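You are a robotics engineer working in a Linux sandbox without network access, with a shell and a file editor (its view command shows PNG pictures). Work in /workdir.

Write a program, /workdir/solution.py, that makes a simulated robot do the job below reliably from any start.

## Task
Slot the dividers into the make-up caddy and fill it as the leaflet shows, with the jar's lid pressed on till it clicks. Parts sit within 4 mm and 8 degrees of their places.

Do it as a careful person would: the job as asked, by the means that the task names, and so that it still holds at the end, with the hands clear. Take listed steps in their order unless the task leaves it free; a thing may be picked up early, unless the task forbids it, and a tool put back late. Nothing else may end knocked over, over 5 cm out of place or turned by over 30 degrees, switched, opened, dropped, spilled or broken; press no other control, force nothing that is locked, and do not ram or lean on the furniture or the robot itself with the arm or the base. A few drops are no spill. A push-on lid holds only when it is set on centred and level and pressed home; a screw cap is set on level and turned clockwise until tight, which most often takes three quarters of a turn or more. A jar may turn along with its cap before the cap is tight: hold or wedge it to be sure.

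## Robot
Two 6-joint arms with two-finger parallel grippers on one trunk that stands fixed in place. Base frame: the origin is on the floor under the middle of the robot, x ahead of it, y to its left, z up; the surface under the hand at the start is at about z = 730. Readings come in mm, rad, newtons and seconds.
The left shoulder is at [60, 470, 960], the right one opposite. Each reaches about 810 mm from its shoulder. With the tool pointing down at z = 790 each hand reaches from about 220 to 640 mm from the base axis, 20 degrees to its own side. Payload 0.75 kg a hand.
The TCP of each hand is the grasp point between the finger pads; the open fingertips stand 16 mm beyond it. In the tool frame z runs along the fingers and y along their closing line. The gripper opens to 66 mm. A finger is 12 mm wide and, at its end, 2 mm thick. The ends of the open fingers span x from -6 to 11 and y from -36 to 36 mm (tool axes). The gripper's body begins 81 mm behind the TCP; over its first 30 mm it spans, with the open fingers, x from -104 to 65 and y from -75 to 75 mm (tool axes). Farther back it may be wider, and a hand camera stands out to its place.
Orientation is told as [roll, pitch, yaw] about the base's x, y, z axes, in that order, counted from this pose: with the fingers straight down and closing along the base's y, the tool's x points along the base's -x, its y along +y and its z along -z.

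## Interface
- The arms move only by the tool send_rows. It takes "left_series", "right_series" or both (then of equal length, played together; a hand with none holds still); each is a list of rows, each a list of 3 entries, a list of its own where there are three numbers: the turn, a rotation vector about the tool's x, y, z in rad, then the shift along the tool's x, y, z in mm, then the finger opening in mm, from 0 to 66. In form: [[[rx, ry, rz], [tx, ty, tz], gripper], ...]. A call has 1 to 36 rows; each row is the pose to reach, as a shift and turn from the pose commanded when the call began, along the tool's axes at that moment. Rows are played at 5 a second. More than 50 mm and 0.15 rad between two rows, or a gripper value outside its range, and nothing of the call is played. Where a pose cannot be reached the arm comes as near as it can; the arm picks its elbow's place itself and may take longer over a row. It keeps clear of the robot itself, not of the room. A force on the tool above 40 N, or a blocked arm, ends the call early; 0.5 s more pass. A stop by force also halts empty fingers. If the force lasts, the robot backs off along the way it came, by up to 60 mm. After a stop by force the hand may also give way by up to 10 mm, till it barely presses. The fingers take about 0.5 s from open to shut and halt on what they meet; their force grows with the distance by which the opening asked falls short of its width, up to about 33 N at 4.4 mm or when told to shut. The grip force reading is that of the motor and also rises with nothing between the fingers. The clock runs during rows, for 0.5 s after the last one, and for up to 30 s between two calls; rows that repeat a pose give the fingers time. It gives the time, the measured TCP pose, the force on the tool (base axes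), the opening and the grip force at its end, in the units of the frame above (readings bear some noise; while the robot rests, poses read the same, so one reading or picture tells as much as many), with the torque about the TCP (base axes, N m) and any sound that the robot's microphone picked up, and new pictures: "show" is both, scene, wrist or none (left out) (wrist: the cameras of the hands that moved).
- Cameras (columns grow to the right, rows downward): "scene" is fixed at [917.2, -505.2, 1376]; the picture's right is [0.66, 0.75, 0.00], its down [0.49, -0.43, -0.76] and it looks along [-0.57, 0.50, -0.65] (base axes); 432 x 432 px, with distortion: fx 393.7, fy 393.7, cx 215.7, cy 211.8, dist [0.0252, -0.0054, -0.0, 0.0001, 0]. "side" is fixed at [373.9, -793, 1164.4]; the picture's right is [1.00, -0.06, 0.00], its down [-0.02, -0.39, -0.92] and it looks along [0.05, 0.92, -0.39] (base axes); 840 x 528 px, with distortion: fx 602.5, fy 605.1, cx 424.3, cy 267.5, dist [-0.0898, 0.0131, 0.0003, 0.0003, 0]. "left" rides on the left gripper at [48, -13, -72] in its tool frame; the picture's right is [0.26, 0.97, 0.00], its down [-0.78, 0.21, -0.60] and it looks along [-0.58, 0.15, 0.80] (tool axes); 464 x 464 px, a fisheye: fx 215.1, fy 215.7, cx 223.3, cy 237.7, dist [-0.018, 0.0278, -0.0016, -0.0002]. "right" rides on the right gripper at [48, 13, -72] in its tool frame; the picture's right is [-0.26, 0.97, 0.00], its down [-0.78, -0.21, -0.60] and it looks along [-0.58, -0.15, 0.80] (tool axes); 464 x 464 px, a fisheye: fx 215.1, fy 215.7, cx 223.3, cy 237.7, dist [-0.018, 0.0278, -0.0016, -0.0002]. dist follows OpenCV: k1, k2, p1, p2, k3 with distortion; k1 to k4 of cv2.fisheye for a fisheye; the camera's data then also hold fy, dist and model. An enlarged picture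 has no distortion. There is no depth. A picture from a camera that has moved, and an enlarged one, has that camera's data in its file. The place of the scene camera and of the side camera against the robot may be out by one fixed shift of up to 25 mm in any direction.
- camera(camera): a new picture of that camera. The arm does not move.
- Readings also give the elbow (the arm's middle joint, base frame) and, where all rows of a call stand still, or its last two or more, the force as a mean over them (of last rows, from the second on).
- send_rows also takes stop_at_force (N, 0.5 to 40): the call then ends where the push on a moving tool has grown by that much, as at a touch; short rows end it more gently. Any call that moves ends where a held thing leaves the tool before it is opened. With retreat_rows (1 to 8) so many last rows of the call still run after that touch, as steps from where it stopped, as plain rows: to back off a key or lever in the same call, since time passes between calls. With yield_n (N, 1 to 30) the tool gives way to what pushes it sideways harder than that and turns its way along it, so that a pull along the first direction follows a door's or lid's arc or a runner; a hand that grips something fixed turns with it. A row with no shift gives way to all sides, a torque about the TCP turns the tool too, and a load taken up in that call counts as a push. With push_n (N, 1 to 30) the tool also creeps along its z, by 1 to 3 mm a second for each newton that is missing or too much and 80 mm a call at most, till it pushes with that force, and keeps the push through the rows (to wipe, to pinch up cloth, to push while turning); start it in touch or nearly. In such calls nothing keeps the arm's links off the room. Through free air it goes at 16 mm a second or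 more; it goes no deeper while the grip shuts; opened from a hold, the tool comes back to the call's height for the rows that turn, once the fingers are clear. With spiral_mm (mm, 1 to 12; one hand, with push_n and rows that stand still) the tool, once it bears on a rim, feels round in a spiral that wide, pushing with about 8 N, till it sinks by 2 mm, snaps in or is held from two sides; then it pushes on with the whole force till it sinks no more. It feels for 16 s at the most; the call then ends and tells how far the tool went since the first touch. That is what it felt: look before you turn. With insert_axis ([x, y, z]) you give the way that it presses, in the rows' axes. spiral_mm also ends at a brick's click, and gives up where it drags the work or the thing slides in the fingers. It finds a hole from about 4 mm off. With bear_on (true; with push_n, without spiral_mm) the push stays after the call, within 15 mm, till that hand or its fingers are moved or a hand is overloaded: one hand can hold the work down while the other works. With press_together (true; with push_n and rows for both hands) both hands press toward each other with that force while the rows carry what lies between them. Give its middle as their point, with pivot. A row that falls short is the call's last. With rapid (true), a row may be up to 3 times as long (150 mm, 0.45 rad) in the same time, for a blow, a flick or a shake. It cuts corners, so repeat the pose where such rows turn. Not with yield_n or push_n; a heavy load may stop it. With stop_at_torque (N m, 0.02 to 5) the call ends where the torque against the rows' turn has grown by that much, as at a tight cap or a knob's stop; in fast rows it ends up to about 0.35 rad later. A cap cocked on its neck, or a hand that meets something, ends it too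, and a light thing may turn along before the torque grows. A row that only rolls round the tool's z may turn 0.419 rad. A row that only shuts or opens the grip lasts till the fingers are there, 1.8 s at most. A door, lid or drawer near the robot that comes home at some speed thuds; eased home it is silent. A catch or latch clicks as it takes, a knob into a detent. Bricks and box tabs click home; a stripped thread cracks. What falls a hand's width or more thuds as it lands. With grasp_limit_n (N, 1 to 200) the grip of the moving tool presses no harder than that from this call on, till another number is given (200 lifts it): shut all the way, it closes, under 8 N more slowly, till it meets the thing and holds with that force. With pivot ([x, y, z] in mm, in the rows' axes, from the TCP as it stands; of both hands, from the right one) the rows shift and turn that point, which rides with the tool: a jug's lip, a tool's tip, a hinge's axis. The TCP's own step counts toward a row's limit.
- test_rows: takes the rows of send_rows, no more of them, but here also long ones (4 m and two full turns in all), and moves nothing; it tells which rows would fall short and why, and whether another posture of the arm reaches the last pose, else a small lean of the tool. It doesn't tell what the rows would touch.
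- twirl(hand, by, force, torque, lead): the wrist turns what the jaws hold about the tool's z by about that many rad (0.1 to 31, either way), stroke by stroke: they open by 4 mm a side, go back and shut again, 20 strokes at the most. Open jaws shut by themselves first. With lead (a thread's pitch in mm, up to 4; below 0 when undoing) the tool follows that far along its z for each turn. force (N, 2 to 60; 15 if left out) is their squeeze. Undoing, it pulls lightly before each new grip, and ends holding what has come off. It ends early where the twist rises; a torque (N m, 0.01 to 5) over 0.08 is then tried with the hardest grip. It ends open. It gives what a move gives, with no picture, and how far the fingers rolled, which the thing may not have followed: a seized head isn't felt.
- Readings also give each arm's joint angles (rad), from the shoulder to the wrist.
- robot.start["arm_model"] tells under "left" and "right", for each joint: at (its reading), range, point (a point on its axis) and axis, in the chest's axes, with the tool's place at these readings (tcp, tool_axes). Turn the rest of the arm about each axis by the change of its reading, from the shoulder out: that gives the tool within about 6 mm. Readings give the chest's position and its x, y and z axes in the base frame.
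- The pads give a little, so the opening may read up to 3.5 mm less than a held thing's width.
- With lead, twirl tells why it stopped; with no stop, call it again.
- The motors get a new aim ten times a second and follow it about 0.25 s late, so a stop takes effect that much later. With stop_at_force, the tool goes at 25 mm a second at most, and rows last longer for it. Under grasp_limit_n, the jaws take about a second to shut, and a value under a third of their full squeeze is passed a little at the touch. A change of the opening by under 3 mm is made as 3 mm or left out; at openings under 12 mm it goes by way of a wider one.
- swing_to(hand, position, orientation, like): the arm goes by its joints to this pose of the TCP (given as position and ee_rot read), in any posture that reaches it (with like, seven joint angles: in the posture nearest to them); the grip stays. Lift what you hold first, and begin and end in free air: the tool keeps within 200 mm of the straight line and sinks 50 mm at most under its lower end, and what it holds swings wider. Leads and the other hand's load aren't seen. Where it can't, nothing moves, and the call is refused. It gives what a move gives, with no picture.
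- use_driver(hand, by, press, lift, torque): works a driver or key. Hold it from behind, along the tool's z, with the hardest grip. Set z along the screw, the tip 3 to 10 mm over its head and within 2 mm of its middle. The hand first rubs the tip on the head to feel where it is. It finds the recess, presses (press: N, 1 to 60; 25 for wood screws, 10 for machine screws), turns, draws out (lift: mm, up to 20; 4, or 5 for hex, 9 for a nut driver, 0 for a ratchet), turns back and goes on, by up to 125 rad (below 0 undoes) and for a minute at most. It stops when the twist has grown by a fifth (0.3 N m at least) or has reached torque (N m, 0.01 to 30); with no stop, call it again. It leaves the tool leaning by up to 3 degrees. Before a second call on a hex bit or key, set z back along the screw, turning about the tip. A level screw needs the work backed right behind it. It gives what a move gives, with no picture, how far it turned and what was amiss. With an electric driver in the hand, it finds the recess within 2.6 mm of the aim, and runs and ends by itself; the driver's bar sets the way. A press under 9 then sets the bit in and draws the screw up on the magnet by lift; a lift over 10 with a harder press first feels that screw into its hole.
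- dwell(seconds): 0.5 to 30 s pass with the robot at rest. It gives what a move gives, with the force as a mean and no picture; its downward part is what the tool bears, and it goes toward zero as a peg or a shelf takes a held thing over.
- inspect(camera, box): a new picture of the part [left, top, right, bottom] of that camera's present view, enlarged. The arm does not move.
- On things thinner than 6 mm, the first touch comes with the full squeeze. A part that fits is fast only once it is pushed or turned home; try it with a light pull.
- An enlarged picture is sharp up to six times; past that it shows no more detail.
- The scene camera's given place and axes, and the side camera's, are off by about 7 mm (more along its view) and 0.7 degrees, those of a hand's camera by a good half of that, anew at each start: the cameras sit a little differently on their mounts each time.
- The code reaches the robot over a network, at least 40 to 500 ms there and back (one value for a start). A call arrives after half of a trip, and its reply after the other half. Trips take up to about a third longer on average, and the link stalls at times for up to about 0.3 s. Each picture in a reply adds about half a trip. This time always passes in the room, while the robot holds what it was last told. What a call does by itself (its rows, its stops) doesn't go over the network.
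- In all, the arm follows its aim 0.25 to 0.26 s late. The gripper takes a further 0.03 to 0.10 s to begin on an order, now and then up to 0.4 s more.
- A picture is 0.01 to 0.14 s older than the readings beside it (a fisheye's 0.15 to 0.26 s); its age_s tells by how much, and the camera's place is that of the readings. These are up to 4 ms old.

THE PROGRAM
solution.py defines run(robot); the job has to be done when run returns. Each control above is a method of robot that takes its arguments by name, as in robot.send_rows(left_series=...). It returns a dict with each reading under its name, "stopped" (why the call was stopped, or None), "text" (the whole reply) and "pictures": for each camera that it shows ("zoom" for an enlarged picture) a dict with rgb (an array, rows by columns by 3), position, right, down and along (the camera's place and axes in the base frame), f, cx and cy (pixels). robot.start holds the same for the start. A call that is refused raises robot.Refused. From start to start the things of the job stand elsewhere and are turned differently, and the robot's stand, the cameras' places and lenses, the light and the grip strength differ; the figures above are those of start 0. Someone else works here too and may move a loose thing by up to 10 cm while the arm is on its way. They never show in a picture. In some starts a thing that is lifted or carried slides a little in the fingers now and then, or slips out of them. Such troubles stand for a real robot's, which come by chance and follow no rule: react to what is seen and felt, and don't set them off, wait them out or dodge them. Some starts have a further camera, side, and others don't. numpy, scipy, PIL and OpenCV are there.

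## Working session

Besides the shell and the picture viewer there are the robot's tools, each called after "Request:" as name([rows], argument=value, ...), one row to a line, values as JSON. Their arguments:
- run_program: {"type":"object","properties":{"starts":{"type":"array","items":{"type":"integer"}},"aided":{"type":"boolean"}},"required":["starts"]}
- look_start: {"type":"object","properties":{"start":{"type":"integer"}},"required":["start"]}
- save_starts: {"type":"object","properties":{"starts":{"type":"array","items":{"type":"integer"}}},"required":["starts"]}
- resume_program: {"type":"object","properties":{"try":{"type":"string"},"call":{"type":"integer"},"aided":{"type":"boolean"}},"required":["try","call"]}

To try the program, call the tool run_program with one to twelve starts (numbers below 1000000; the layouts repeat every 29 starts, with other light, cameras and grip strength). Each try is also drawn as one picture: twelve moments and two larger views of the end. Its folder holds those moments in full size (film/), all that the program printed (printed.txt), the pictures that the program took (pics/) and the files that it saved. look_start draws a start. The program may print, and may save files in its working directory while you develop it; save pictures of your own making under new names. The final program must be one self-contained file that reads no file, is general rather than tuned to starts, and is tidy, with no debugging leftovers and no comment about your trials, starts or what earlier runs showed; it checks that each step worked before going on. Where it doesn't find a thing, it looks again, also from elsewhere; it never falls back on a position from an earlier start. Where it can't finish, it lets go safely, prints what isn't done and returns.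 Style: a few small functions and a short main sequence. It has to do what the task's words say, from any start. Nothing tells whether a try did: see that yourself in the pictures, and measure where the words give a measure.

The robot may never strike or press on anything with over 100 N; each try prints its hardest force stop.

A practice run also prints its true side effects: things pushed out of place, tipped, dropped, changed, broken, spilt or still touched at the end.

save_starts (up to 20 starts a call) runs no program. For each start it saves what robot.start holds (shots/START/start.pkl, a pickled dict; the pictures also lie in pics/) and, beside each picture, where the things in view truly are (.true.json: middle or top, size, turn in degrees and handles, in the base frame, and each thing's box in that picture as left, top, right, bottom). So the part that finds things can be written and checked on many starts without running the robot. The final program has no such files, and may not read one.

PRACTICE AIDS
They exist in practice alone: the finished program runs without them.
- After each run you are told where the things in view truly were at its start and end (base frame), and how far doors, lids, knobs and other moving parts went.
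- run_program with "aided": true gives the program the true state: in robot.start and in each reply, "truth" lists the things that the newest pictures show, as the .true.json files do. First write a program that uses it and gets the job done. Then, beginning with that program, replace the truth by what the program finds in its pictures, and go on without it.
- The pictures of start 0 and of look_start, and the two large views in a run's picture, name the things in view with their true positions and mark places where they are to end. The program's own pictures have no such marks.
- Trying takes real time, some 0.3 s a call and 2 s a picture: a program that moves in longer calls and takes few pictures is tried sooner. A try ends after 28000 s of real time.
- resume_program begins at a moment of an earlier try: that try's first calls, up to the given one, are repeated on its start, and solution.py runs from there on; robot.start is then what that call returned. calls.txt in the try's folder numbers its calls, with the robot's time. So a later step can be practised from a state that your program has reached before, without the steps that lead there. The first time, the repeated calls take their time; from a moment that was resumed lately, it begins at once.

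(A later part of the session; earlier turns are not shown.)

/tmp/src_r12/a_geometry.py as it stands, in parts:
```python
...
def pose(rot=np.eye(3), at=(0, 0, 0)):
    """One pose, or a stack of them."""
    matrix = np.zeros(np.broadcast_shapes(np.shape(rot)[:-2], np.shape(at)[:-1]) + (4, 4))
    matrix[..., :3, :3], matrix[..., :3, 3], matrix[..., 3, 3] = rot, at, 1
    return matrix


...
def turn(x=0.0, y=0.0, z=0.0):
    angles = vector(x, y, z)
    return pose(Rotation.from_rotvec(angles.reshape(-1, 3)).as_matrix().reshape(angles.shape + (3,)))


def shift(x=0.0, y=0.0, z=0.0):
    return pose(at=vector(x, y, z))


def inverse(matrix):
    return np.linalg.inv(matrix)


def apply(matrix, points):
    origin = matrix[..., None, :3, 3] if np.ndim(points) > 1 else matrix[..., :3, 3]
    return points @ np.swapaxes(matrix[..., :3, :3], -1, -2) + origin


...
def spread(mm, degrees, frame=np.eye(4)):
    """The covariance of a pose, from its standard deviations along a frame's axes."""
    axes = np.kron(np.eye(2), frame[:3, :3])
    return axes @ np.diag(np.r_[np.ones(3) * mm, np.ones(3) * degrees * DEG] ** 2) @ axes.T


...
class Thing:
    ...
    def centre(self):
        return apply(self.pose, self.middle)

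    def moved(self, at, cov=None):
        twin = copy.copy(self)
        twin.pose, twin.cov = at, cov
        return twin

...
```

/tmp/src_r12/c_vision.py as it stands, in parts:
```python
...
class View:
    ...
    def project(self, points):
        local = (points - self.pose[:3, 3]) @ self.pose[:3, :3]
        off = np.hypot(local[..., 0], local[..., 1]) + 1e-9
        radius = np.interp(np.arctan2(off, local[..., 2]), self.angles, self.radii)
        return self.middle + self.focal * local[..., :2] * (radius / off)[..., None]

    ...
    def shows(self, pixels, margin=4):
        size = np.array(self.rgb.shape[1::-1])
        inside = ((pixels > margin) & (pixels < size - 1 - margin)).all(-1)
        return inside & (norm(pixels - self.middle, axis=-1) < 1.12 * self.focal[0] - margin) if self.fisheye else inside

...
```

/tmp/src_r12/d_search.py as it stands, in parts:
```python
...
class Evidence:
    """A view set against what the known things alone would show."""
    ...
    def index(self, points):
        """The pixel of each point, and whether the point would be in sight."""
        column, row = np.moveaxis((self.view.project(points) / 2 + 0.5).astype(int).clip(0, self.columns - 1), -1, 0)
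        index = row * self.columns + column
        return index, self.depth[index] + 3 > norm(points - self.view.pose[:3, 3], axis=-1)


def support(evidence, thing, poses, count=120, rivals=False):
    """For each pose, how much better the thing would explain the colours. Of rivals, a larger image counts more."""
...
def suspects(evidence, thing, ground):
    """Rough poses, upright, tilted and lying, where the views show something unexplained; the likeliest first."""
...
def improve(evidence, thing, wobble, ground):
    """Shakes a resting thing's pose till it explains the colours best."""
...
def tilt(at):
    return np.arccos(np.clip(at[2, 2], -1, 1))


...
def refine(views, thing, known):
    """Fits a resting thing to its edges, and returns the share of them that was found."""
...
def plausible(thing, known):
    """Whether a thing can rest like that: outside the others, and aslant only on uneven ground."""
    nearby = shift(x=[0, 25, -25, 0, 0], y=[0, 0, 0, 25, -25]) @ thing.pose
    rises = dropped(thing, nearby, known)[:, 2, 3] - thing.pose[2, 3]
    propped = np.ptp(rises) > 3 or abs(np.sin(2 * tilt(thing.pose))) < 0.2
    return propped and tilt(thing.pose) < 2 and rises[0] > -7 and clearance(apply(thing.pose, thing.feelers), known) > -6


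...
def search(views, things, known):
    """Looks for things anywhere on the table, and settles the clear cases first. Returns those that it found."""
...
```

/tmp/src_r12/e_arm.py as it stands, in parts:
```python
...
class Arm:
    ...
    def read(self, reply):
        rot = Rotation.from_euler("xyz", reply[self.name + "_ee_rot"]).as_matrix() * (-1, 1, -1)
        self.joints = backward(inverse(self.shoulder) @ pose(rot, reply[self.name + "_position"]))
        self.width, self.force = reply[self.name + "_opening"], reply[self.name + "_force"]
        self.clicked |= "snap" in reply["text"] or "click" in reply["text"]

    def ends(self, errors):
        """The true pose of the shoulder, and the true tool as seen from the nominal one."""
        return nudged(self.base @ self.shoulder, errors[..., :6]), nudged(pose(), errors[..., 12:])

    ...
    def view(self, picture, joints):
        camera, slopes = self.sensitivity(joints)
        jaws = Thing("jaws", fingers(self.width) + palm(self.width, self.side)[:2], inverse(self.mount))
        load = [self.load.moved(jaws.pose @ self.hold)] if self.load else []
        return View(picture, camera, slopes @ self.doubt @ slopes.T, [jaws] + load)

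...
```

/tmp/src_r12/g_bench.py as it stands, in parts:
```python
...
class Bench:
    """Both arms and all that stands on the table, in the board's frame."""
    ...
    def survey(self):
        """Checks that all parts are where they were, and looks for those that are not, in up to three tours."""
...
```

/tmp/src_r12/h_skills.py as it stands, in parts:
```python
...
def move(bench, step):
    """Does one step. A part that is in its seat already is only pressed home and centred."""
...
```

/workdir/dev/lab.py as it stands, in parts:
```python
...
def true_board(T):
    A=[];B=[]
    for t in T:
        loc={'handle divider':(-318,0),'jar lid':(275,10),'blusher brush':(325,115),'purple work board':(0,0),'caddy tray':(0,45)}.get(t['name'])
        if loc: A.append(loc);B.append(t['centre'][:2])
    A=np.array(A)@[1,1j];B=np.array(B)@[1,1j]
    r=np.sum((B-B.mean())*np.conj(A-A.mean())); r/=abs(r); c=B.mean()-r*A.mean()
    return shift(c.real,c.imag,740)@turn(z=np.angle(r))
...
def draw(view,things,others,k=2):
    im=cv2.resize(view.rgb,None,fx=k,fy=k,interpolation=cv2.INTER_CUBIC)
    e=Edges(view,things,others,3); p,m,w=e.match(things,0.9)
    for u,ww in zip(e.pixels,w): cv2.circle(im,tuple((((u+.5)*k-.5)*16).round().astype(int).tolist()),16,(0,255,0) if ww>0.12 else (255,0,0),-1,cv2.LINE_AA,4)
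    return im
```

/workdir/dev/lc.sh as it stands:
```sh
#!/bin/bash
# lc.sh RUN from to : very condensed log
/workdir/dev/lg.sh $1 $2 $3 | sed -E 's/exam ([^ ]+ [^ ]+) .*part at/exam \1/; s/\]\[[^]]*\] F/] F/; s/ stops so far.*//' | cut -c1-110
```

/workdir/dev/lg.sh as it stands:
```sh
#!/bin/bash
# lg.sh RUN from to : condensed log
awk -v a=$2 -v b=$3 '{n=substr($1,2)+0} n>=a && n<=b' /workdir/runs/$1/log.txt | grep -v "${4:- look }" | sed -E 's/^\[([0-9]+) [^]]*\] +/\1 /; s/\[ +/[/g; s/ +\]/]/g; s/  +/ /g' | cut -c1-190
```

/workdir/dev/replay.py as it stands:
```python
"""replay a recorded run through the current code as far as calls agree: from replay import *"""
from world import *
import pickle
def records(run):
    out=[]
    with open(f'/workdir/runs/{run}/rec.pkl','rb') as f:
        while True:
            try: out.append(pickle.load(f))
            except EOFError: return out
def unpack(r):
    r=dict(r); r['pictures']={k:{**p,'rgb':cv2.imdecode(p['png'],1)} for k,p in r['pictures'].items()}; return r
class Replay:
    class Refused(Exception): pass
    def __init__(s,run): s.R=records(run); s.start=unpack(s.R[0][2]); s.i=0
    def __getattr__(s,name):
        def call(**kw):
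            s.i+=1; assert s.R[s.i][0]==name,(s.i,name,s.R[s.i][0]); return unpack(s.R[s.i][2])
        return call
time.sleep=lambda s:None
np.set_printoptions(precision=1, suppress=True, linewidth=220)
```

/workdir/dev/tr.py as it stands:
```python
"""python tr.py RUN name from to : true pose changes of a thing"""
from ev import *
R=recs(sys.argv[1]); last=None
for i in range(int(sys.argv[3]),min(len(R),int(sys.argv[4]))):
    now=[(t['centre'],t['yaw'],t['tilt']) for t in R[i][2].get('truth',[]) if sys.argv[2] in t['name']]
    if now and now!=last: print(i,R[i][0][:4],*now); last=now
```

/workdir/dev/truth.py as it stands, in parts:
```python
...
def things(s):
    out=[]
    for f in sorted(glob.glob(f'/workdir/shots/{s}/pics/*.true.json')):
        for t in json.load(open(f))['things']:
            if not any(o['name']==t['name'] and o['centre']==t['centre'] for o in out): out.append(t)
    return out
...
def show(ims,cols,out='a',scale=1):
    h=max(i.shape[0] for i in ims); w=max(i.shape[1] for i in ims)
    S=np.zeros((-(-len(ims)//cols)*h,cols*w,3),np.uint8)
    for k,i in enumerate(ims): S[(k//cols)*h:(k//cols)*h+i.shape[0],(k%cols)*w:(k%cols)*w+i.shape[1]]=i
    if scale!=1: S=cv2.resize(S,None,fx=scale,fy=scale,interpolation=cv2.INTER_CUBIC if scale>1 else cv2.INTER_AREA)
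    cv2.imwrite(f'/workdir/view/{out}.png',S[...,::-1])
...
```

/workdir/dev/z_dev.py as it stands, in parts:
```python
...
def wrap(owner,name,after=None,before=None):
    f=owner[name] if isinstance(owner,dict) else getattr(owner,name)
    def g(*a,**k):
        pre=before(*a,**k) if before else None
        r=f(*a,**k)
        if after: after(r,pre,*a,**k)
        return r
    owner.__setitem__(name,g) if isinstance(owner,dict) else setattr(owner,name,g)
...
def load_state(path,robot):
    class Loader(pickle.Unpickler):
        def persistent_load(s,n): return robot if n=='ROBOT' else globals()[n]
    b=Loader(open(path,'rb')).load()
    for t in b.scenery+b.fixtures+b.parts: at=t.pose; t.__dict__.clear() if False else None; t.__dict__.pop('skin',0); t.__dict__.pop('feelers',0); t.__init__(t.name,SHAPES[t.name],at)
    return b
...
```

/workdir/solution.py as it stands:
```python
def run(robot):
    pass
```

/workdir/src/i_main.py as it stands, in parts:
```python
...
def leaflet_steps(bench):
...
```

```bash
cd /workdir; cat /tmp/cases.out; ls runs | tail -3; python - <<'E'
import cv2
im=cv2.imread('/workdir/runs/014_start1/film.png'); print(im.shape)
cv2.imwrite('/workdir/view/a.png',cv2.resize(im[600:,100:1180],None,fx=1.7,fy=1.7,interpolation=cv2.INTER_CUBIC))
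E
```

```text
Traceback (most recent call last):
  File "<string>", line 1592, in run
  File "<string>", line 1502, in run
  File "<string>", line 1534, in g
  File "<string>", line 1422, in move
  File "<string>", line 1296, in take
  File "<string>", line 1285, in reach
  File "<string>", line 806, in approach
  File "<string>", line 792, in follow
  File "<string>", line 1534, in g
  File "<string>", line 769, in send
  File "<string>", line 1528, in call
  File "/workdir/dev/cases.py", line 13, in call
    n,r=nxt(); assert n==name; return r
                      ^^^^^^^
AssertionError

calls 181 t 359 cpu 78
013_start0 39
Traceback (most recent call last):
  File "<string>", line 1592, in run
  File "<string>", line 1502, in run
  File "<string>", line 1534, in g
  File "<string>", line 1422, in move
  File "<string>", line 1296, in take
  File "<string>", line 1285, in reach
  File "<string>", line 806, in approach
  File "<string>", line 792, in follow
  File "<string>", line 1534, in g
  File "<string>", line 769, in send
  File "<string>", line 1528, in call
  File "/workdir/dev/cases.py", line 13, in call
    n,r=nxt(); assert n==name; return r
                      ^^^^^^^
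AssertionError

calls 22 t 66 cpu 43
013_start11 2
Setback: the handle divider does not go into its place
Setback: the brush stand is not where it was
Setback: the brush stand has not stayed in its place
Traceback (most recent call last):
  File "<string>", line 1592, in run
  File "<string>", line 1502, in run
  File "<string>", line 1534, in g
  File "<string>", line 1422, in move
  File "<string>", line 1296, in take
  File "<string>", line 1285, in reach
  File "<string>", line 806, in approach
  File "<string>", line 792, in follow
  File "<string>", line 1534, in g
  File "<string>", line 769, in send
  File "<string>", line 1528, in call
  File "/workdir/dev/cases.py", line 13, in call
    n,r=nxt(); assert n==name; return r
                      ^^^^^^^
AssertionError

calls 430 t 965 cpu 197
013_start1 84
nt call last):
  File "<string>", line 1592, in run
  File "<string>", line 1502, in run
  File "<string>", line 1534, in g
  File "<string>", line 1422, in move
  File "<string>", line 1296, in take
  File "<string>", line 1280, in reach
  File "<string>", line 1230, in park
  File "<string>", line 1224, in travel
  File "<string>", line 792, in follow
  File "<string>", line 1534, in g
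  File "<string>", line 769, in send
  File "<string>", line 1528, in call
  File "/workdir/dev/cases.py", line 13, in call
    n,r=nxt(); assert n==name; return r
                      ^^^^^^^
AssertionError

calls 376 t 779 cpu 151
013_start17 88
Setback: stopped in row 9 (right hand): the force on the tool passed its limit at 40 N (the readings are from after the stop) (hand on the other arm); the commanded pose is now the measured one
e 1592, in run
  File "<string>", line 1502, in run
  File "<string>", line 1534, in g
  File "<string>", line 1428, in move
  File "<string>", line 1406, in carry
  File "<string>", line 1363, in put
  File "<string>", line 1534, in g
  File "<string>", line 1341, in press_home
  File "<string>", line 1318, in lower
  File "<string>", line 813, in push
  File "<string>", line 1534, in g
  File "<string>", line 769, in send
  File "<string>", line 1528, in call
  File "/workdir/dev/cases.py", line 13, in call
    n,r=nxt(); assert n==name; return r
                      ^^^^^^^
AssertionError

calls 431 t 893 cpu 145
013_start2 89
Traceback (most recent call last):
  File "<string>", line 1592, in run
  File "<string>", line 1502, in run
  File "<string>", line 1534, in g
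  File "<string>", line 1422, in move
  File "<string>", line 1296, in take
  File "<string>", line 1285, in reach
  File "<string>", line 806, in approach
  File "<string>", line 792, in follow
  File "<string>", line 1534, in g
  File "<string>", line 769, in send
  File "<string>", line 1528, in call
  File "/workdir/dev/cases.py", line 13, in call
    n,r=nxt(); assert n==name; return r
                      ^^^^^^^
AssertionError

calls 147 t 327 cpu 73
013_start20 31
Traceback (most recent call last):
  File "<string>", line 1592, in run
  File "<string>", line 1502, in run
  File "<string>", line 1534, in g
  File "<string>", line 1422, in move
  File "<string>", line 1296, in take
  File "<string>", line 1283, in reach
  File "<string>", line 1534, in g
  File "<string>", line 1267, in sight
  File "<string>", line 1168, in look
  File "<string>", line 825, in snap
KeyError: 'left'

calls 21 t 78 cpu 72
013_start3 2
Traceback (most recent call last):
  File "<string>", line 1592, in run
  File "<string>", line 1502, in run
  File "<string>", line 1534, in g
  File "<string>", line 1429, in move
  File "<string>", line 1357, in centre
  File "<string>", line 1534, in g
  File "<string>", line 1534, in g
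  File "<string>", line 1172, in examine
  File "<string>", line 1168, in look
  File "<string>", line 825, in snap
  File "<string>", line 1528, in call
  File "/workdir/dev/cases.py", line 13, in call
    n,r=nxt(); assert n==name; return r
                      ^^^^^^^
AssertionError

calls 442 t 869 cpu 152
013_start22 102
Traceback (most recent call last):
  File "<string>", line 1592, in run
  File "<string>", line 1502, in run
  File "<string>", line 1534, in g
  File "<string>", line 1422, in move
  File "<string>", line 1296, in take
  File "<string>", line 1285, in reach
  File "<string>", line 806, in approach
  File "<string>", line 792, in follow
  File "<string>", line 1534, in g
  File "<string>", line 769, in send
  File "<string>", line 1528, in call
  File "/workdir/dev/cases.py", line 13, in call
    n,r=nxt(); assert n==name; return r
                      ^^^^^^^
AssertionError

calls 170 t 386 cpu 80
013_start4 38
Traceback (most recent call last):
  File "<string>", line 1592, in run
  File "<string>", line 1502, in run
  File "<string>", line 1534, in g
  File "<string>", line 1428, in move
  File "<string>", line 1402, in carry
  File "<string>", line 1206, in watch
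  File "<string>", line 1224, in travel
  File "<string>", line 792, in follow
  File "<string>", line 1534, in g
  File "<string>", line 769, in send
  File "<string>", line 1528, in call
  File "/workdir/dev/cases.py", line 13, in call
    n,r=nxt(); assert n==name; return r
                      ^^^^^^^
AssertionError

calls 42 t 126 cpu 67
013_start5 7
ne 1592, in run
  File "<string>", line 1502, in run
  File "<string>", line 1534, in g
  File "<string>", line 1428, in move
  File "<string>", line 1406, in carry
  File "<string>", line 1363, in put
  File "<string>", line 1534, in g
  File "<string>", line 1324, in enter
  File "<string>", line 806, in approach
  File "<string>", line 792, in follow
  File "<string>", line 1534, in g
  File "<string>", line 769, in send
  File "<string>", line 1528, in call
  File "/workdir/dev/cases.py", line 13, in call
    n,r=nxt(); assert n==name; return r
                      ^^^^^^^
AssertionError

calls 146 t 282 cpu 64
013_start6 31
Traceback (most recent call last):
  File "<string>", line 1592, in run
  File "<string>", line 1502, in run
  File "<string>", line 1534, in g
  File "<string>", line 1428, in move
  File "<string>", line 1402, in carry
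  File "<string>", line 1206, in watch
  File "<string>", line 1224, in travel
  File "<string>", line 792, in follow
  File "<string>", line 1534, in g
  File "<string>", line 769, in send
  File "<string>", line 1528, in call
  File "/workdir/dev/cases.py", line 13, in call
    n,r=nxt(); assert n==name; return r
                      ^^^^^^^
AssertionError

calls 45 t 143 cpu 40
013_start7 7
013_start6
013_start7
014_start1
(1000, 1280, 3)
```

View /workdir/view/a.png

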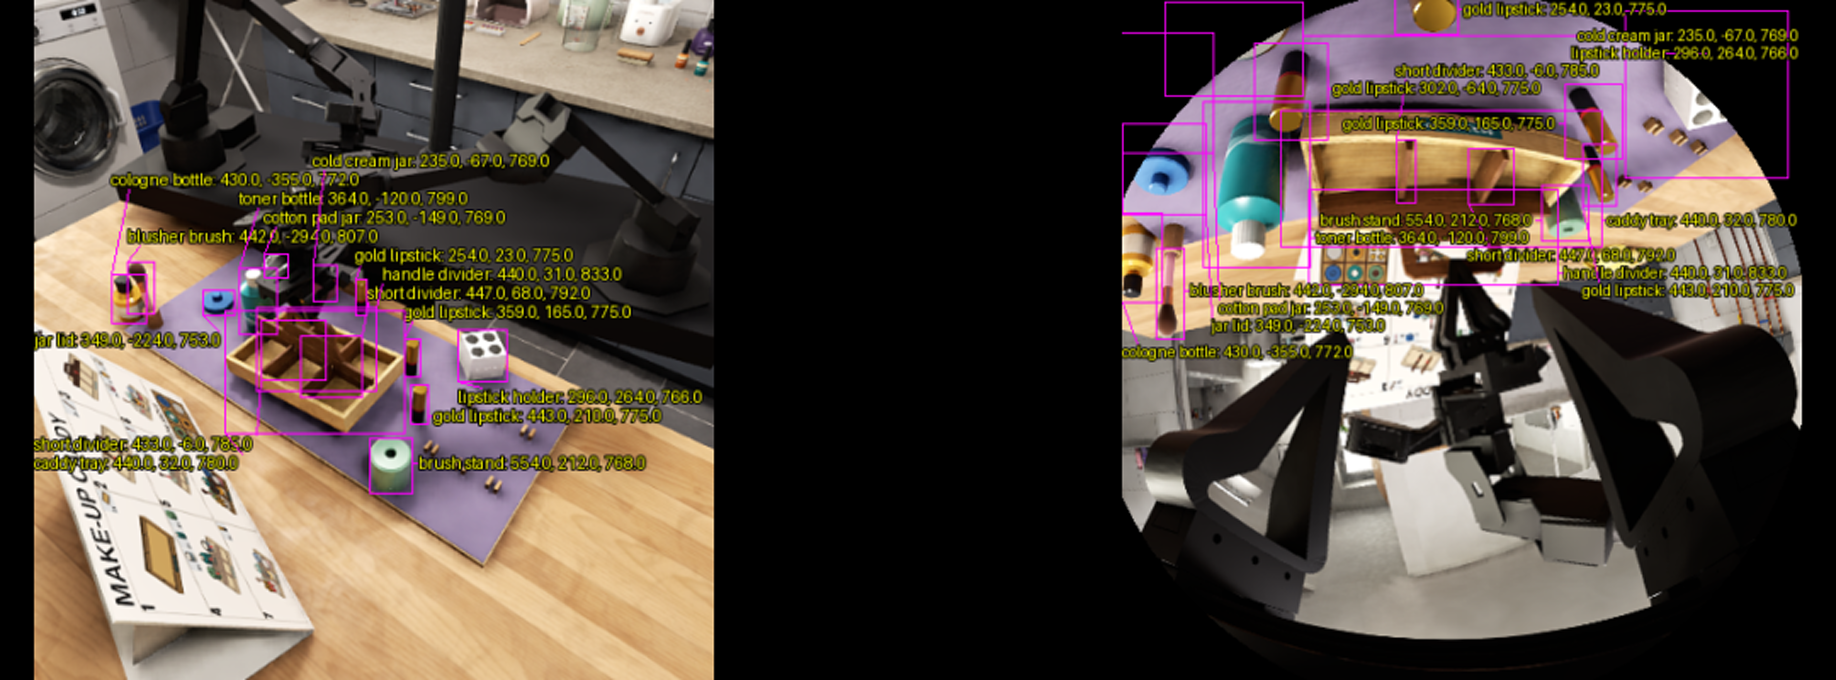

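```bash
cd /workdir/dev && cat > cases.py <<'E'
"""python cases.py RUN : replays each move of a run with its own code; saves the bench before each examine / sight -> RUN/cases.pkl"""
import sys,os,io,pickle,cv2,time,re
run_=sys.argv[1]; D=f'/workdir/runs/{run_}'; os.makedirs(f'/tmp/rp_{run_}',exist_ok=True); os.chdir(f'/tmp/rp_{run_}'); time.sleep=lambda s:None
exec(open(f'{D}/solution.py').read())
Dev.overlay=False; Dev.log=open('log.txt','w'); F=open(f'{D}/rec.pkl','rb'); R=[]
while True:
    try: R.append(pickle.load(F))
    except EOFError: break
def un(r): return {**r,'pictures':{k:{**p,'rgb':cv2.imdecode(p['png'],1)} for k,p in r['pictures'].items()}}
class Replay(Recorder):
    class Refused(Exception): pass
    def __init__(s): s.start=un(R[0][2])
    def __getattr__(s,name):
        def call(**kw):
            if name=='send_rows':
                (k,rows),=kw.items(); j=Dev.calls+1
                while R[j][0]==name:
                    if k in R[j][1] and R[j][1][k][0][2]==rows[0][2]: Dev.calls=j; break
                    j+=1
                return next(R[j][2] for j in range(Dev.calls,0,-1) if R[j][0]==name)
            while R[Dev.calls+1][0]=='send_rows':
                Dev.calls+=1; [a.read(R[Dev.calls][2]) for a in b.arms if a.name+'_series' in R[Dev.calls][1]]
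            Dev.calls+=1; assert R[Dev.calls][0]==name and R[Dev.calls][1]['camera']==kw['camera']; return un(R[Dev.calls][2])
        return call
out=[]
class Lean(Saver):
    def persistent_id(s,o): return 'NONE' if isinstance(o,(Block,Drum,View)) or isinstance(o,np.ndarray) and o.size>400 else super().persistent_id(o)
def keep(kind):
    def f(b,*a):
        buf=io.BytesIO(); Lean(buf).dump((b,*a)); out.append((kind,next(j for j in range(Dev.calls,len(R)) if R[j+1][0]!='send_rows'),buf.getvalue()))
    return f
wrap(Bench,'examine',None,keep('examine')); wrap(globals(),'sight',None,keep('sight')); bad=0
for m in re.finditer(r'^\[(\d+) .*MOVE (.*) to (.*)',open(f'{D}/log.txt').read(),re.M):
    if m[3]=='board': continue
    Dev.calls=int(m[1]); b=load_state(f'{D}/state{m[1]}.pkl',Replay())
    st=[s for s in leaflet_steps(b) if s.part.name==m[2] and (s.part not in b.seated or s.part.name not in ('short divider','gold lipstick'))]
    try: move(b,st[0])
    except Exception: bad+=1
with open(f'{D}/cases.pkl','wb') as f:
    for o in out: pickle.dump(o,f)
print(run_,len(out),'bad',bad)
E
(ls ../runs | grep 013_ | xargs -P2 -n1 python cases.py > /tmp/cases.out 2>&1 &) ; cd /workdir;  dev/lc.sh 013_start20 545 640 | grep -E "grasp|next|exam|ENTER|HOME|DONE"; cd dev; python tr.py 013_start20 holder 500 640 | tr '\n' ' '
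```

```text
548 exam 0.72/152 0.77/215 [-59.7 -3.4 118.3] tilt [0.9 -0.1] yaw -0.2
551 exam 0.82/151 0.79/168 [-57.3 -7.7 60.2] tilt [-1.3 4.4] yaw -0.6
560 exam 0.80/137 0.81/143 [-56.1 -2. 56.6] tilt [-0.7 -0.5] yaw -0.7
560 ENTER False
564 exam 0.74/150 0.71/164 [-56.9 -2.5 59.7] tilt [-0.2 -0.6] yaw 0.2
573 exam 0.78/137 0.83/138 [-54.6 -0.5 56.3] tilt [-0.4 -1.] yaw -0.1
573 ENTER False
578 exam 0.76/151 0.75/168 [-54.8 -0.6 60.9] tilt [-0.2 -0.2] yaw 0.5
583 exam 0.75/140 0.81/146 [-53.1 1.3 56.5] tilt [-0.5 -0.8] yaw 0.3
583 ENTER False
588 exam 0.74/150 0.73/167 [-53.8 -0.3 61.3] tilt [-0.4 -0.2] yaw 0.4
595 exam 0.80/137 0.85/145 [-53.2 2.1 56.7] tilt [-0.1 -0.9] yaw 0.5
595 ENTER False
599 exam 0.72/151 0.73/168 [-54.6 0.4 61.5] tilt [-0.3 -0.4] yaw 0.3
606 exam 0.82/133 0.86/137 [-53.3 -2.5 51.3] tilt [0.3 0.7] yaw 0.5
609 exam 0.85/120 0.87/131 [-53.9 -2.2 43.2] tilt [0.3 0.3] yaw 0.6
609 ENTER True
613 exam 0.83/120 0.88/120 [-52.9 -2.1 31.7] tilt [-0.3 0.9] yaw 0.1
613 HOME True
616 exam 0.83/120 0.90/116 [-59.1 -4.2 32.2] tilt [-0.5 0.8] yaw -0.1
620 exam 0.68/99 0.86/152 [-59.3 -2.4 32.4] tilt [-0.4 0.9] yaw -0.1
620 DONE gold lipstick in lipstick holder [-0. 0.1 -0.] tray [1.9 45.5]
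620 grasp gold lipstick cost 4.7 left Grip(x=0, z=59, width=20, opening=30) lean 16
630 next goal cost 1.9 [-88.5 -0.8 32.]
635 exam 0.73/141 0.84/181 [-89.5 0.7 120.] tilt [0.7 -1.3] yaw -2.4
638 exam 0.67/128 0.77/142 [-89.3 -1. 60.7] tilt [-0.1 1.5] yaw -2.7
500 send ([383.0, 122.0, 772.0], 92.0, 0) 510 send ([383.0, 121.0, 772.0], 92.0, 0) 516 send ([383.0, 120.0, 772.0], 92.0, 0) 520 send ([383.0, 121.0, 772.0], 93.0, 0) 556 send ([384.0, 120.0, 772.0], 93.0, 0) 557 send ([384.0, 119.0, 772.0], 93.0, 0) 569 send ([385.0, 118.0, 772.0], 93.0, 0) 570 send ([386.0, 118.0, 772.0], 93.0, 0) 571 send ([386.0, 118.0, 772.0], 94.0, 0) 591 send ([387.0, 117.0, 772.0], 94.0, 0) 592 send ([387.0, 117.0, 772.0], 94.0, 1) 593 send ([387.0, 117.0, 772.0], 94.0, 0) 607 send ([387.0, 117.0, 772.0], 93.0, 0) 614 send ([386.0, 122.0, 772.0], 90.0, 0) 
```

```bash
cd /workdir && dev/lc.sh 013_start20 551 606 | cut -c1-75 | sed 's/ w 1.*//' | awk '{printf "%s | ", $0} /exam/{print ""}' | sed -E 's/ at \[[^]]*\]//g; s/ F \[[^ ]* [^ ]* ([^]]*)\]/ F\1/g'
```

```text
551 exam 0.82/151 0.79/168 [-57.3 -7.7 60.2] tilt [-1.3 4.4] yaw -0.6 | 
552 l 9r off [0.2 -0.6 -0.1] F3.2 | 553 l 8r off [0.9 1.3 -0.2] F3.4 | 554 l 8r off [-0.5 -1. 0.2] F3.8 | 555 l 8r off [-0.4 0.9 -0.8] F3. | 556 l 4r off [0.7 1.9 4.7] F10.5 | 557 l 3r off [0.9 2. 4.6] F11.8 | 558 l 3r off [1.2 2.1 4.5] F19. | 560 exam 0.80/137 0.81/143 [-56.1 -2. 56.6] tilt [-0.7 -0.5] yaw -0.7 | 
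560 ENTER False | 561 l 6r off [1.1 -0.3 0.2] F-6.4 | 562 l 6r off [-0.8 -0.6 -1.] F4.2 | 564 exam 0.74/150 0.71/164 [-56.9 -2.5 59.7] tilt [-0.2 -0.6] yaw 0.2 | 
565 l 9r off [-0. 1.1 -0.1] F3. | 566 l 8r off [-1.1 -0.4 -0.2] F3.8 | 567 l 8r off [-0.2 0.9 1.2] F4.3 | 568 l 8r off [0.9 -0.3 0.5] F4.3 | 569 l 4r off [1.4 1.1 4.1] F13.9 | 570 l 3r off [1.7 1.4 4.] F14.1 | 571 l 3r off [1.7 1.6 4.] F16.5 | 573 exam 0.78/137 0.83/138 [-54.6 -0.5 56.3] tilt [-0.4 -1.] yaw -0.1 | 
573 ENTER False | 574 l 6r off [1. -1.6 -0.2] F-5.5 | 575 l 6r off [-1.7 1.7 1.] F3.2 | 576 l 8r off [-0.3 -0.2 0.1] F4.5 | 578 exam 0.76/151 0.75/168 [-54.8 -0.6 60.9] tilt [-0.2 -0.2] yaw 0.5 | 
579 l 4r off [1.2 1. 4.6] F11.5 | 580 l 3r off [1.4 1.2 4.5] F16.3 | 581 l 3r off [1.4 1.2 4.5] F17.2 | 583 exam 0.75/140 0.81/146 [-53.1 1.3 56.5] tilt [-0.5 -0.8] yaw 0.3 | 
583 ENTER False | 584 l 6r off [1.2 -0.8 -1.1] F-5.8 | 585 l 6r off [-2.3 2.3 0.5] F3.4 | 586 l 8r off [-0. 0.1 0.] F3.4 | 588 exam 0.74/150 0.73/167 [-53.8 -0.3 61.3] tilt [-0.4 -0.2] yaw 0.4 | 
589 l 8r off [0.6 -0.6 0.7] F3.8 | 590 l 8r off [-0.2 -0.1 -0.4] F3. | 591 l 4r off [0.6 1.9 5.] F10.4 | 592 l 3r off [1.3 1.8 4.8] F15. | 593 l 3r off [1.2 1.9 4.8] F15.4 | 595 exam 0.80/137 0.85/145 [-53.2 2.1 56.7] tilt [-0.1 -0.9] yaw 0.5 | 
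595 ENTER False | 596 l 6r off [0.5 -0.6 -0.9] F-6.2 | 597 l 6r off [-1.1 0.6 0.7] F3.4 | 599 exam 0.72/151 0.73/168 [-54.6 0.4 61.5] tilt [-0.3 -0.4] yaw 0.3 | 
600 l 8r off [0.1 1. 1.1] F4.1 | 601 l 8r off [-0.1 1.3 -0.8] F3.6 | 602 l 8r off [1.3 -0.4 -1.] F3.3 | 603 l 8r off [-0.8 -1.5 -0.6] F3.8 | 604 l 4r off [1.4 -1.6 -0.1] F4.4 | 606 exam 0.82/133 0.86/137 [-53.3 -2.5 51.3] tilt [0.3 0.7] yaw 0.5 | 
```

```bash
cd /workdir && cat /tmp/cases.out; python - <<'E'
import re,glob,numpy as np
# first exam after a pick: slides ; low shares in fisheye looks
for f in sorted(glob.glob('/workdir/runs/013_*/log.txt')):
    out=[];low=[];first=False;parked=False
    for l in open(f):
        c=l[1:].split()[0]
        if ' MOVE ' in l: name=l.split('MOVE ')[1][:8]; parked=True
        if ' next ' in l: first=True; parked=False
        if ' exam ' in l and first:
            first=False; m=re.search(r'exam \S+ \S+ \[(.*?)\]\[(.*?)\]',l); a=np.array(m[1].split(),float); b=np.array(m[2].split(),float)
            if np.linalg.norm(a)>4 or np.linalg.norm(b)>4: out.append(f'{c}:{name} {np.linalg.norm(a):.0f}mm {np.linalg.norm(b):.0f}d')
        if ' look ' in l and 'zoom' not in l and parked:
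            for n,s,k in re.findall(r'([a-z]{3,}) (\d\.\d\d)/(\d+)',l):
                if float(s)<.3 and int(k)>30: low.append(f'{c}:{n}{s}/{k}')
    print(f.split('/')[-2],out,low[:8])
E
```

```text
013_start0 [] []
013_start1 ['502:blusher  4mm 2d'] ['338:stand0.03/167', '360:stand0.05/72', '360:handl0.27/77', '360:stand0.04/74', '360:stand0.05/60', '360:stand0.17/34', '360:stand0.07/44', '431:handl0.24/37']
013_start11 [] ['298:lid0.00/118', '321:lid0.00/59', '321:lid0.00/61', '321:lid0.00/59', '321:lid0.00/65']
013_start17 [] ['314:blush0.21/37', '314:toner0.11/56', '314:lid0.14/42', '415:board0.18/60', '460:board0.15/38']
013_start2 ['339:blusher  14mm 2d'] ['288:lid0.00/41', '288:pad0.00/41']
013_start20 [] []
013_start22 [] []
013_start3 [] ['798:pad0.28/45']
013_start4 [] []
013_start5 [] ['327:short0.21/71', '327:handl0.24/123', '525:toner0.00/34', '529:lid0.14/79', '529:cream0.24/53', '529:gold0.10/48']
013_start6 [] ['267:tray0.00/34', '267:lid0.07/58', '267:cream0.00/63', '270:tray0.08/35']
013_start7 [] ['457:cream0.29/144']
```

```bash
cd /workdir/dev && cat > st.py <<'E'
"""loading saved benches with the current code"""
from replay import *
import io,lab
def revive(f,robot=None):
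    class Loader(pickle.Unpickler):
        def persistent_load(s,n): return robot if n=='ROBOT' else None if n=='NONE' else getattr(lab,n)
    o=Loader(f).load(); b=o[0] if isinstance(o,tuple) else o
    for t in b.scenery+b.fixtures+b.parts: at=t.pose; t.__dict__.pop('skin',0); t.__dict__.pop('feelers',0); t.__init__(t.name,SHAPES[t.name],at)
    return o
def state(run,n,robot=None): return revive(open(f'/workdir/runs/{run}/state{n}.pkl','rb'),robot)
def states(run): return sorted(int(f.split('state')[-1][:-4]) for f in glob.glob(f'/workdir/runs/{run}/state*.pkl'))
def runs(p): return sorted(os.path.basename(d) for d in glob.glob(f'/workdir/runs/{p}*'))
E
python - <<'E'
from st import *
for r in runs('013'):
    s=int(r.split('start')[1]); B=true_board(truth.things(s)); b=state(r,states(r)[0])
    P=np.array([(185,300,800),(185,-300,800)])
    print(r,(apply(B@b.trunk.pose,P)-P)[:,0],*[apply(B,a.ends(a.errors)[0][:3,3])-a.shoulder[:3,3] for a in b.arms])
E
cat /tmp/cases.out
```

```text
013_start0 [  7.6 -10.9] [ 5.1 -4.5  0.8] [ 5.3 -0.5  1.5]
013_start1 [-14.5  23.6] [ 5.  -2.9  1.3] [-12.3   4.8   4.5]
013_start11 [-22.7   0.6] [1.1 0.4 8.2] [ 3.1 -1.1  0.8]
013_start17 [10.1  5.3] [-8.1 -0.4  3.4] [-1.7  2.5  1.8]
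013_start2 [-7.4 17.7] [7.  1.6 2.4] [-0.8  1.4  3.9]
013_start20 [-5.8 14.5] [-4.1  0.7  0.7] [-6.9  3.9  2.7]
013_start22 [-2.5 11.6] [-3.7 -0.2  3.3] [6.3 2.1 2.5]
013_start3 [16.8 15.1] [-2.8 -1.7  2.6] [4.2 4.6 3.3]
013_start4 [-9.2 27.4] [5.1 1.  3.2] [-13.6   9.1   3.2]
013_start5 [-8.7 16.6] [-0.8  0.4  1.2] [-7.1  3.2  1. ]
013_start6 [8. 9.] [-10.6  -2.1   3.8] [-5.3  4.4  1.9]
013_start7 [ 0.7 -0.4] [-3.2  0.1  0.4] [0.9 0.9 3.6]
```

```bash
cd /workdir/dev && cat >> st.py <<'E'
class Tape:
    """a robot that plays a record back from call i on, whatever moves are asked for"""
    class Refused(Exception): pass
    def __init__(s,run,i=0): s.R=records(run); s.start=unpack(s.R[0][2]); s.i=i
    def send_rows(s,**kw):
        j=s.i
        while j+1<len(s.R) and s.R[j+1][0]=='send_rows': j+=1
        return next(s.R[k][2] for k in range(j,-1,-1) if s.R[k][0] in ('send_rows','start'))
    def camera(s,camera,box=None):
        s.i+=1
        while s.R[s.i][0]=='send_rows': s.i+=1
        assert s.R[s.i][1]['camera']==camera; return unpack(s.R[s.i][2])
    inspect=camera
def spy(name):
    calls=[]; f=getattr(lab,name)
    def g(*a,**k): r=f(*a,**k); calls.append((a,r)); return r
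    setattr(lab,name,g); return calls
E
cat > t31.py <<'E'
from st import *
S=[]
def fake_search(views,things,known): S.append(views); return list(things)
lab.search=fake_search
for r in runs('013')[::2]:
    s=int(r.split('start')[1]); B=true_board(truth.things(s)); b=Bench(Tape(r)); b.survey(); views=S[-1]
    P=np.array([(185,300,800),(185,-300,800)])
    l,rr=[a.ends(a.errors)[0][:3,3] for a in b.arms]; b.trunk.pose=shift(*(l+rr)[:2]/2,-740)@turn(z=np.arctan2(*(rr-l)[:2]*(1,-1)))@shift(-60)
    e0=(apply(B@b.trunk.pose,P)-P)[:,0]
    b.trunk.cov=spread((8,.1,.1),(.01,.01,1),b.trunk.pose); m=fit(views,[b.trunk],[b.scenery[2],b.board],(8,4,2,1.2))[b.trunk]
    print(r,e0,(apply(B@b.trunk.pose,P)-P)[:,0],m.share,m.count)
truth.show([draw(v,[b.trunk],[b.scenery[2],b.board],1) for v in views[2:]],4,'a')
E
python t31.py; cat /tmp/cases.out
```

```text
013_start0 [5.2 5.3] [5.2 5.3] 0.0 0
013_start11 [1.9 2.8] [-6.8 -7.3] 0.9285714285714286 69
013_start2 [5.6 0.6] [2.9 0.3] 0.1111111111111111 8
013_start22 [-1.9  4.5] [-1.9  4.5] 0.0 0
013_start4 [  1.7 -10.3] [  1.7 -10.3] 0.0 0
013_start6 [-9.6 -6.2] [-9.6 -6.2] 0.0 0
```

View /workdir/view/a.png

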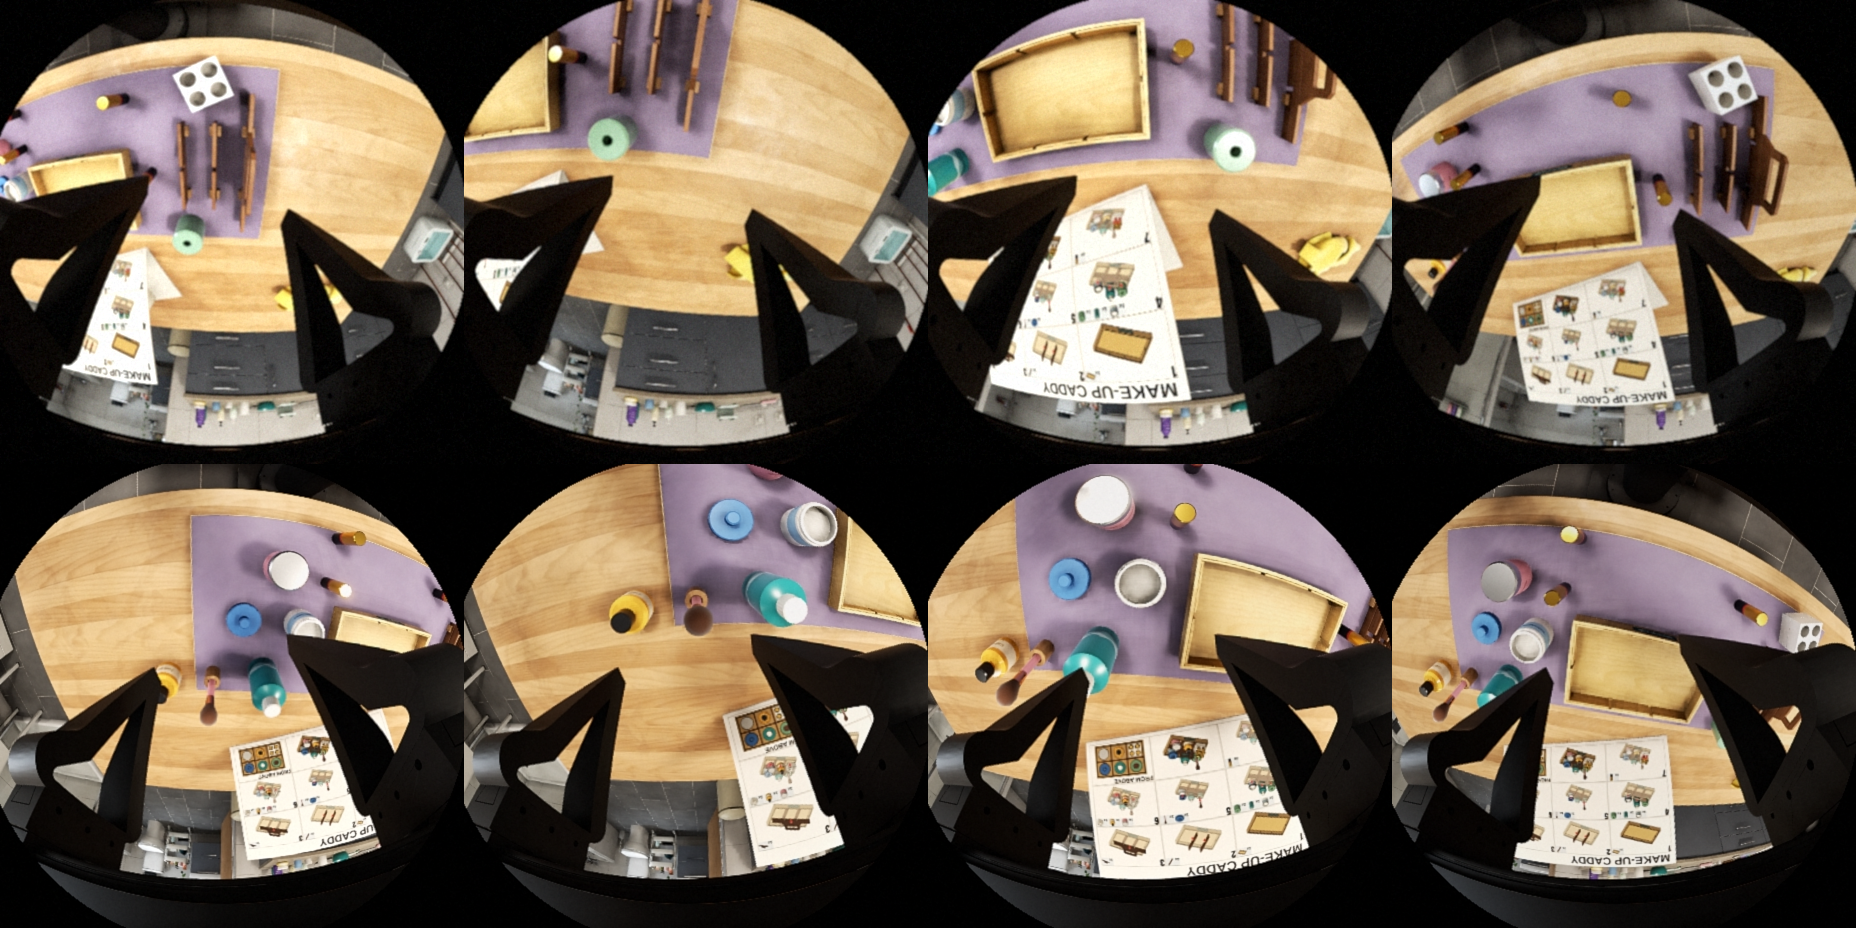

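```bash
cd /workdir/dev; sed -i "s/runs('013')\[::2\]/['013_start1','013_start5','013_start17','013_start20','013_start3']/; s/spread((8,.1,.1)/spread((8,.1,float(sys.argv[1]))/; s/(apply(B@b.trunk.pose,P)-P)\[:,0\],m.share/(apply(B@b.trunk.pose,P)-P)[:,::2].T.ravel(),m.share/" t31.py; python t31.py .1 & python t31.py 8 > /tmp/o; wait; cat /tmp/o /tmp/cases.out; ps aux | grep cases.py | head -4
```

```text
013_start1 [ 1.9 -9.2] [-6.6 -7.9  0.   0. ] 0.8604651162790697 42
013_start5 [-1.9 -6. ] [-5.6 -7.1 -0.  -0. ] 0.9166666666666666 11
013_start17 [-6.9 -2.8] [-7.1 -7.8 -0.  -0. ] 0.7549668874172185 150
013_start20 [-4.6 -6.4] [-7.3 -6.6 -0.  -0. ] 0.975 39
013_start3 [-1.4  2.6] [-7.2 -7.7 -0.  -0. ] 0.875 79
013_start1 [ 1.9 -9.2] [-6.6 -7.8  0.2  0.2] 0.8571428571428571 41
013_start5 [-1.9 -6. ] [-6.5 -8.1 -3.8 -3.8] 0.9166666666666666 11
013_start17 [-6.9 -2.8] [-8.3 -8.7 -9.5 -9.5] 0.7884615384615384 155
013_start20 [-4.6 -6.4] [-8.4 -7.5 -3.7 -3.7] 0.975 39
013_start3 [-1.4  2.6] [-7.8 -8.2 -3.  -3. ] 0.9 79
013_start0 136 bad 0
013_start1 173 bad 3
013_start11 132 bad 1
013_start17 126 bad 1
013_start2 142 bad 3
agent     5202  0.0  0.0   3528  2416 ?        S    00:42   0:00 xargs -P2 -n1 python cases.py
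agent     5474  0.0  0.0   4324  2616 ?        S    00:53   0:00 grep cases.py
```

```bash
cd /workdir/dev && cat > t32.py <<'E'
from st import *
r='013_start4'; T=Tape(r,351); b=state(r,351,T); S=[]
def grab(views,things,known): S.append((views,things[:],known)); return list(things)
real=search; lab.search=grab; b.survey(); views,things,known=S[0]; brush=things[0]
Bi=inverse(true_board(truth.things(4))); t=next(t for k in range(360,380) for t in T.R[k][2]['truth'] if 'blusher' in t['name']); print(t, apply(Bi,np.array(t['centre'])))
ev=[Evidence(v,known) for v in views]
for at,w in suspects(ev,brush,known)[:7]:
    twin=brush.moved(at); c0=twin.centre()
    nearest = sorted(ev, key=lambda one: norm(one.view.pose[:3, 3] - at[:3, 3]) - 500 * one.index(twin.centre())[1])[:5]
    improve(nearest,twin,w,known); c1=twin.centre(); sh=refine([o.view for o in nearest],twin,known)
    print(c0,round(tilt(at)/DEG),c1,twin.centre(),round(tilt(twin.pose)/DEG),'share %.2f col %.2f'%(sh,support(ev,twin,twin.pose)),plausible(twin,known))
    if sh>getattr(brush,'sh',0): brush.sh=sh; best=twin
ims=[]
for v in views:
    u=v.project(best.centre())
    if v.shows(u,40): im=draw(v,[best],known,4); x,y=(u*4).astype(int); ims.append(cv2.resize(im[max(y-200,0):y+200,max(x-200,0):x+200],(400,400)))
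truth.show(ims,4,'a')
E
python t32.py
```

```text
{'name': 'blusher brush', 'centre': [443.0, -60.0, 750.0], 'size': [26.0, 26.0, 135.0], 'yaw': 54.0, 'tilt': 87, 'foot_top_z': [728.0, 772.0]} [226.8 -14.1  10. ]
[16. 56. 19.] 90 [49.7 24.8 44.6] [49.5 31.1 43.2] 62 share 0.19 col -0.63 True
[-32.  88.  19.] 90 [-32.3 132.9  12. ] [-28.2 121.2   7.9] 89 share 0.47 col -0.25 True
[48. 72. 19.] 90 [46.8 67.2 50. ] [42.7 78.3 53.6] 82 share 0.29 col -0.27 True
[-40.  64.  19.] 90 [-33.5  73.   47.5] [-33.2  77.1  39. ] 90 share 0.23 col -0.48 True
[ 72.  384.   57.5] 0 [ 31.7 389.3  57.5] [ 31.7 389.3  57.5] 0 share 0.00 col 0.00 True
[ 72.  384.   57.5] 0 [ 11.8 400.8  49.6] [ 11.8 400.8  49.6] 33 share 0.00 col 0.00 True
[-216.  -144.    67.6] 0 [-222.  -215.9 -932.4] [ -222.   -215.9 -1932.4] 0 share 0.00 col 0.00 False
```

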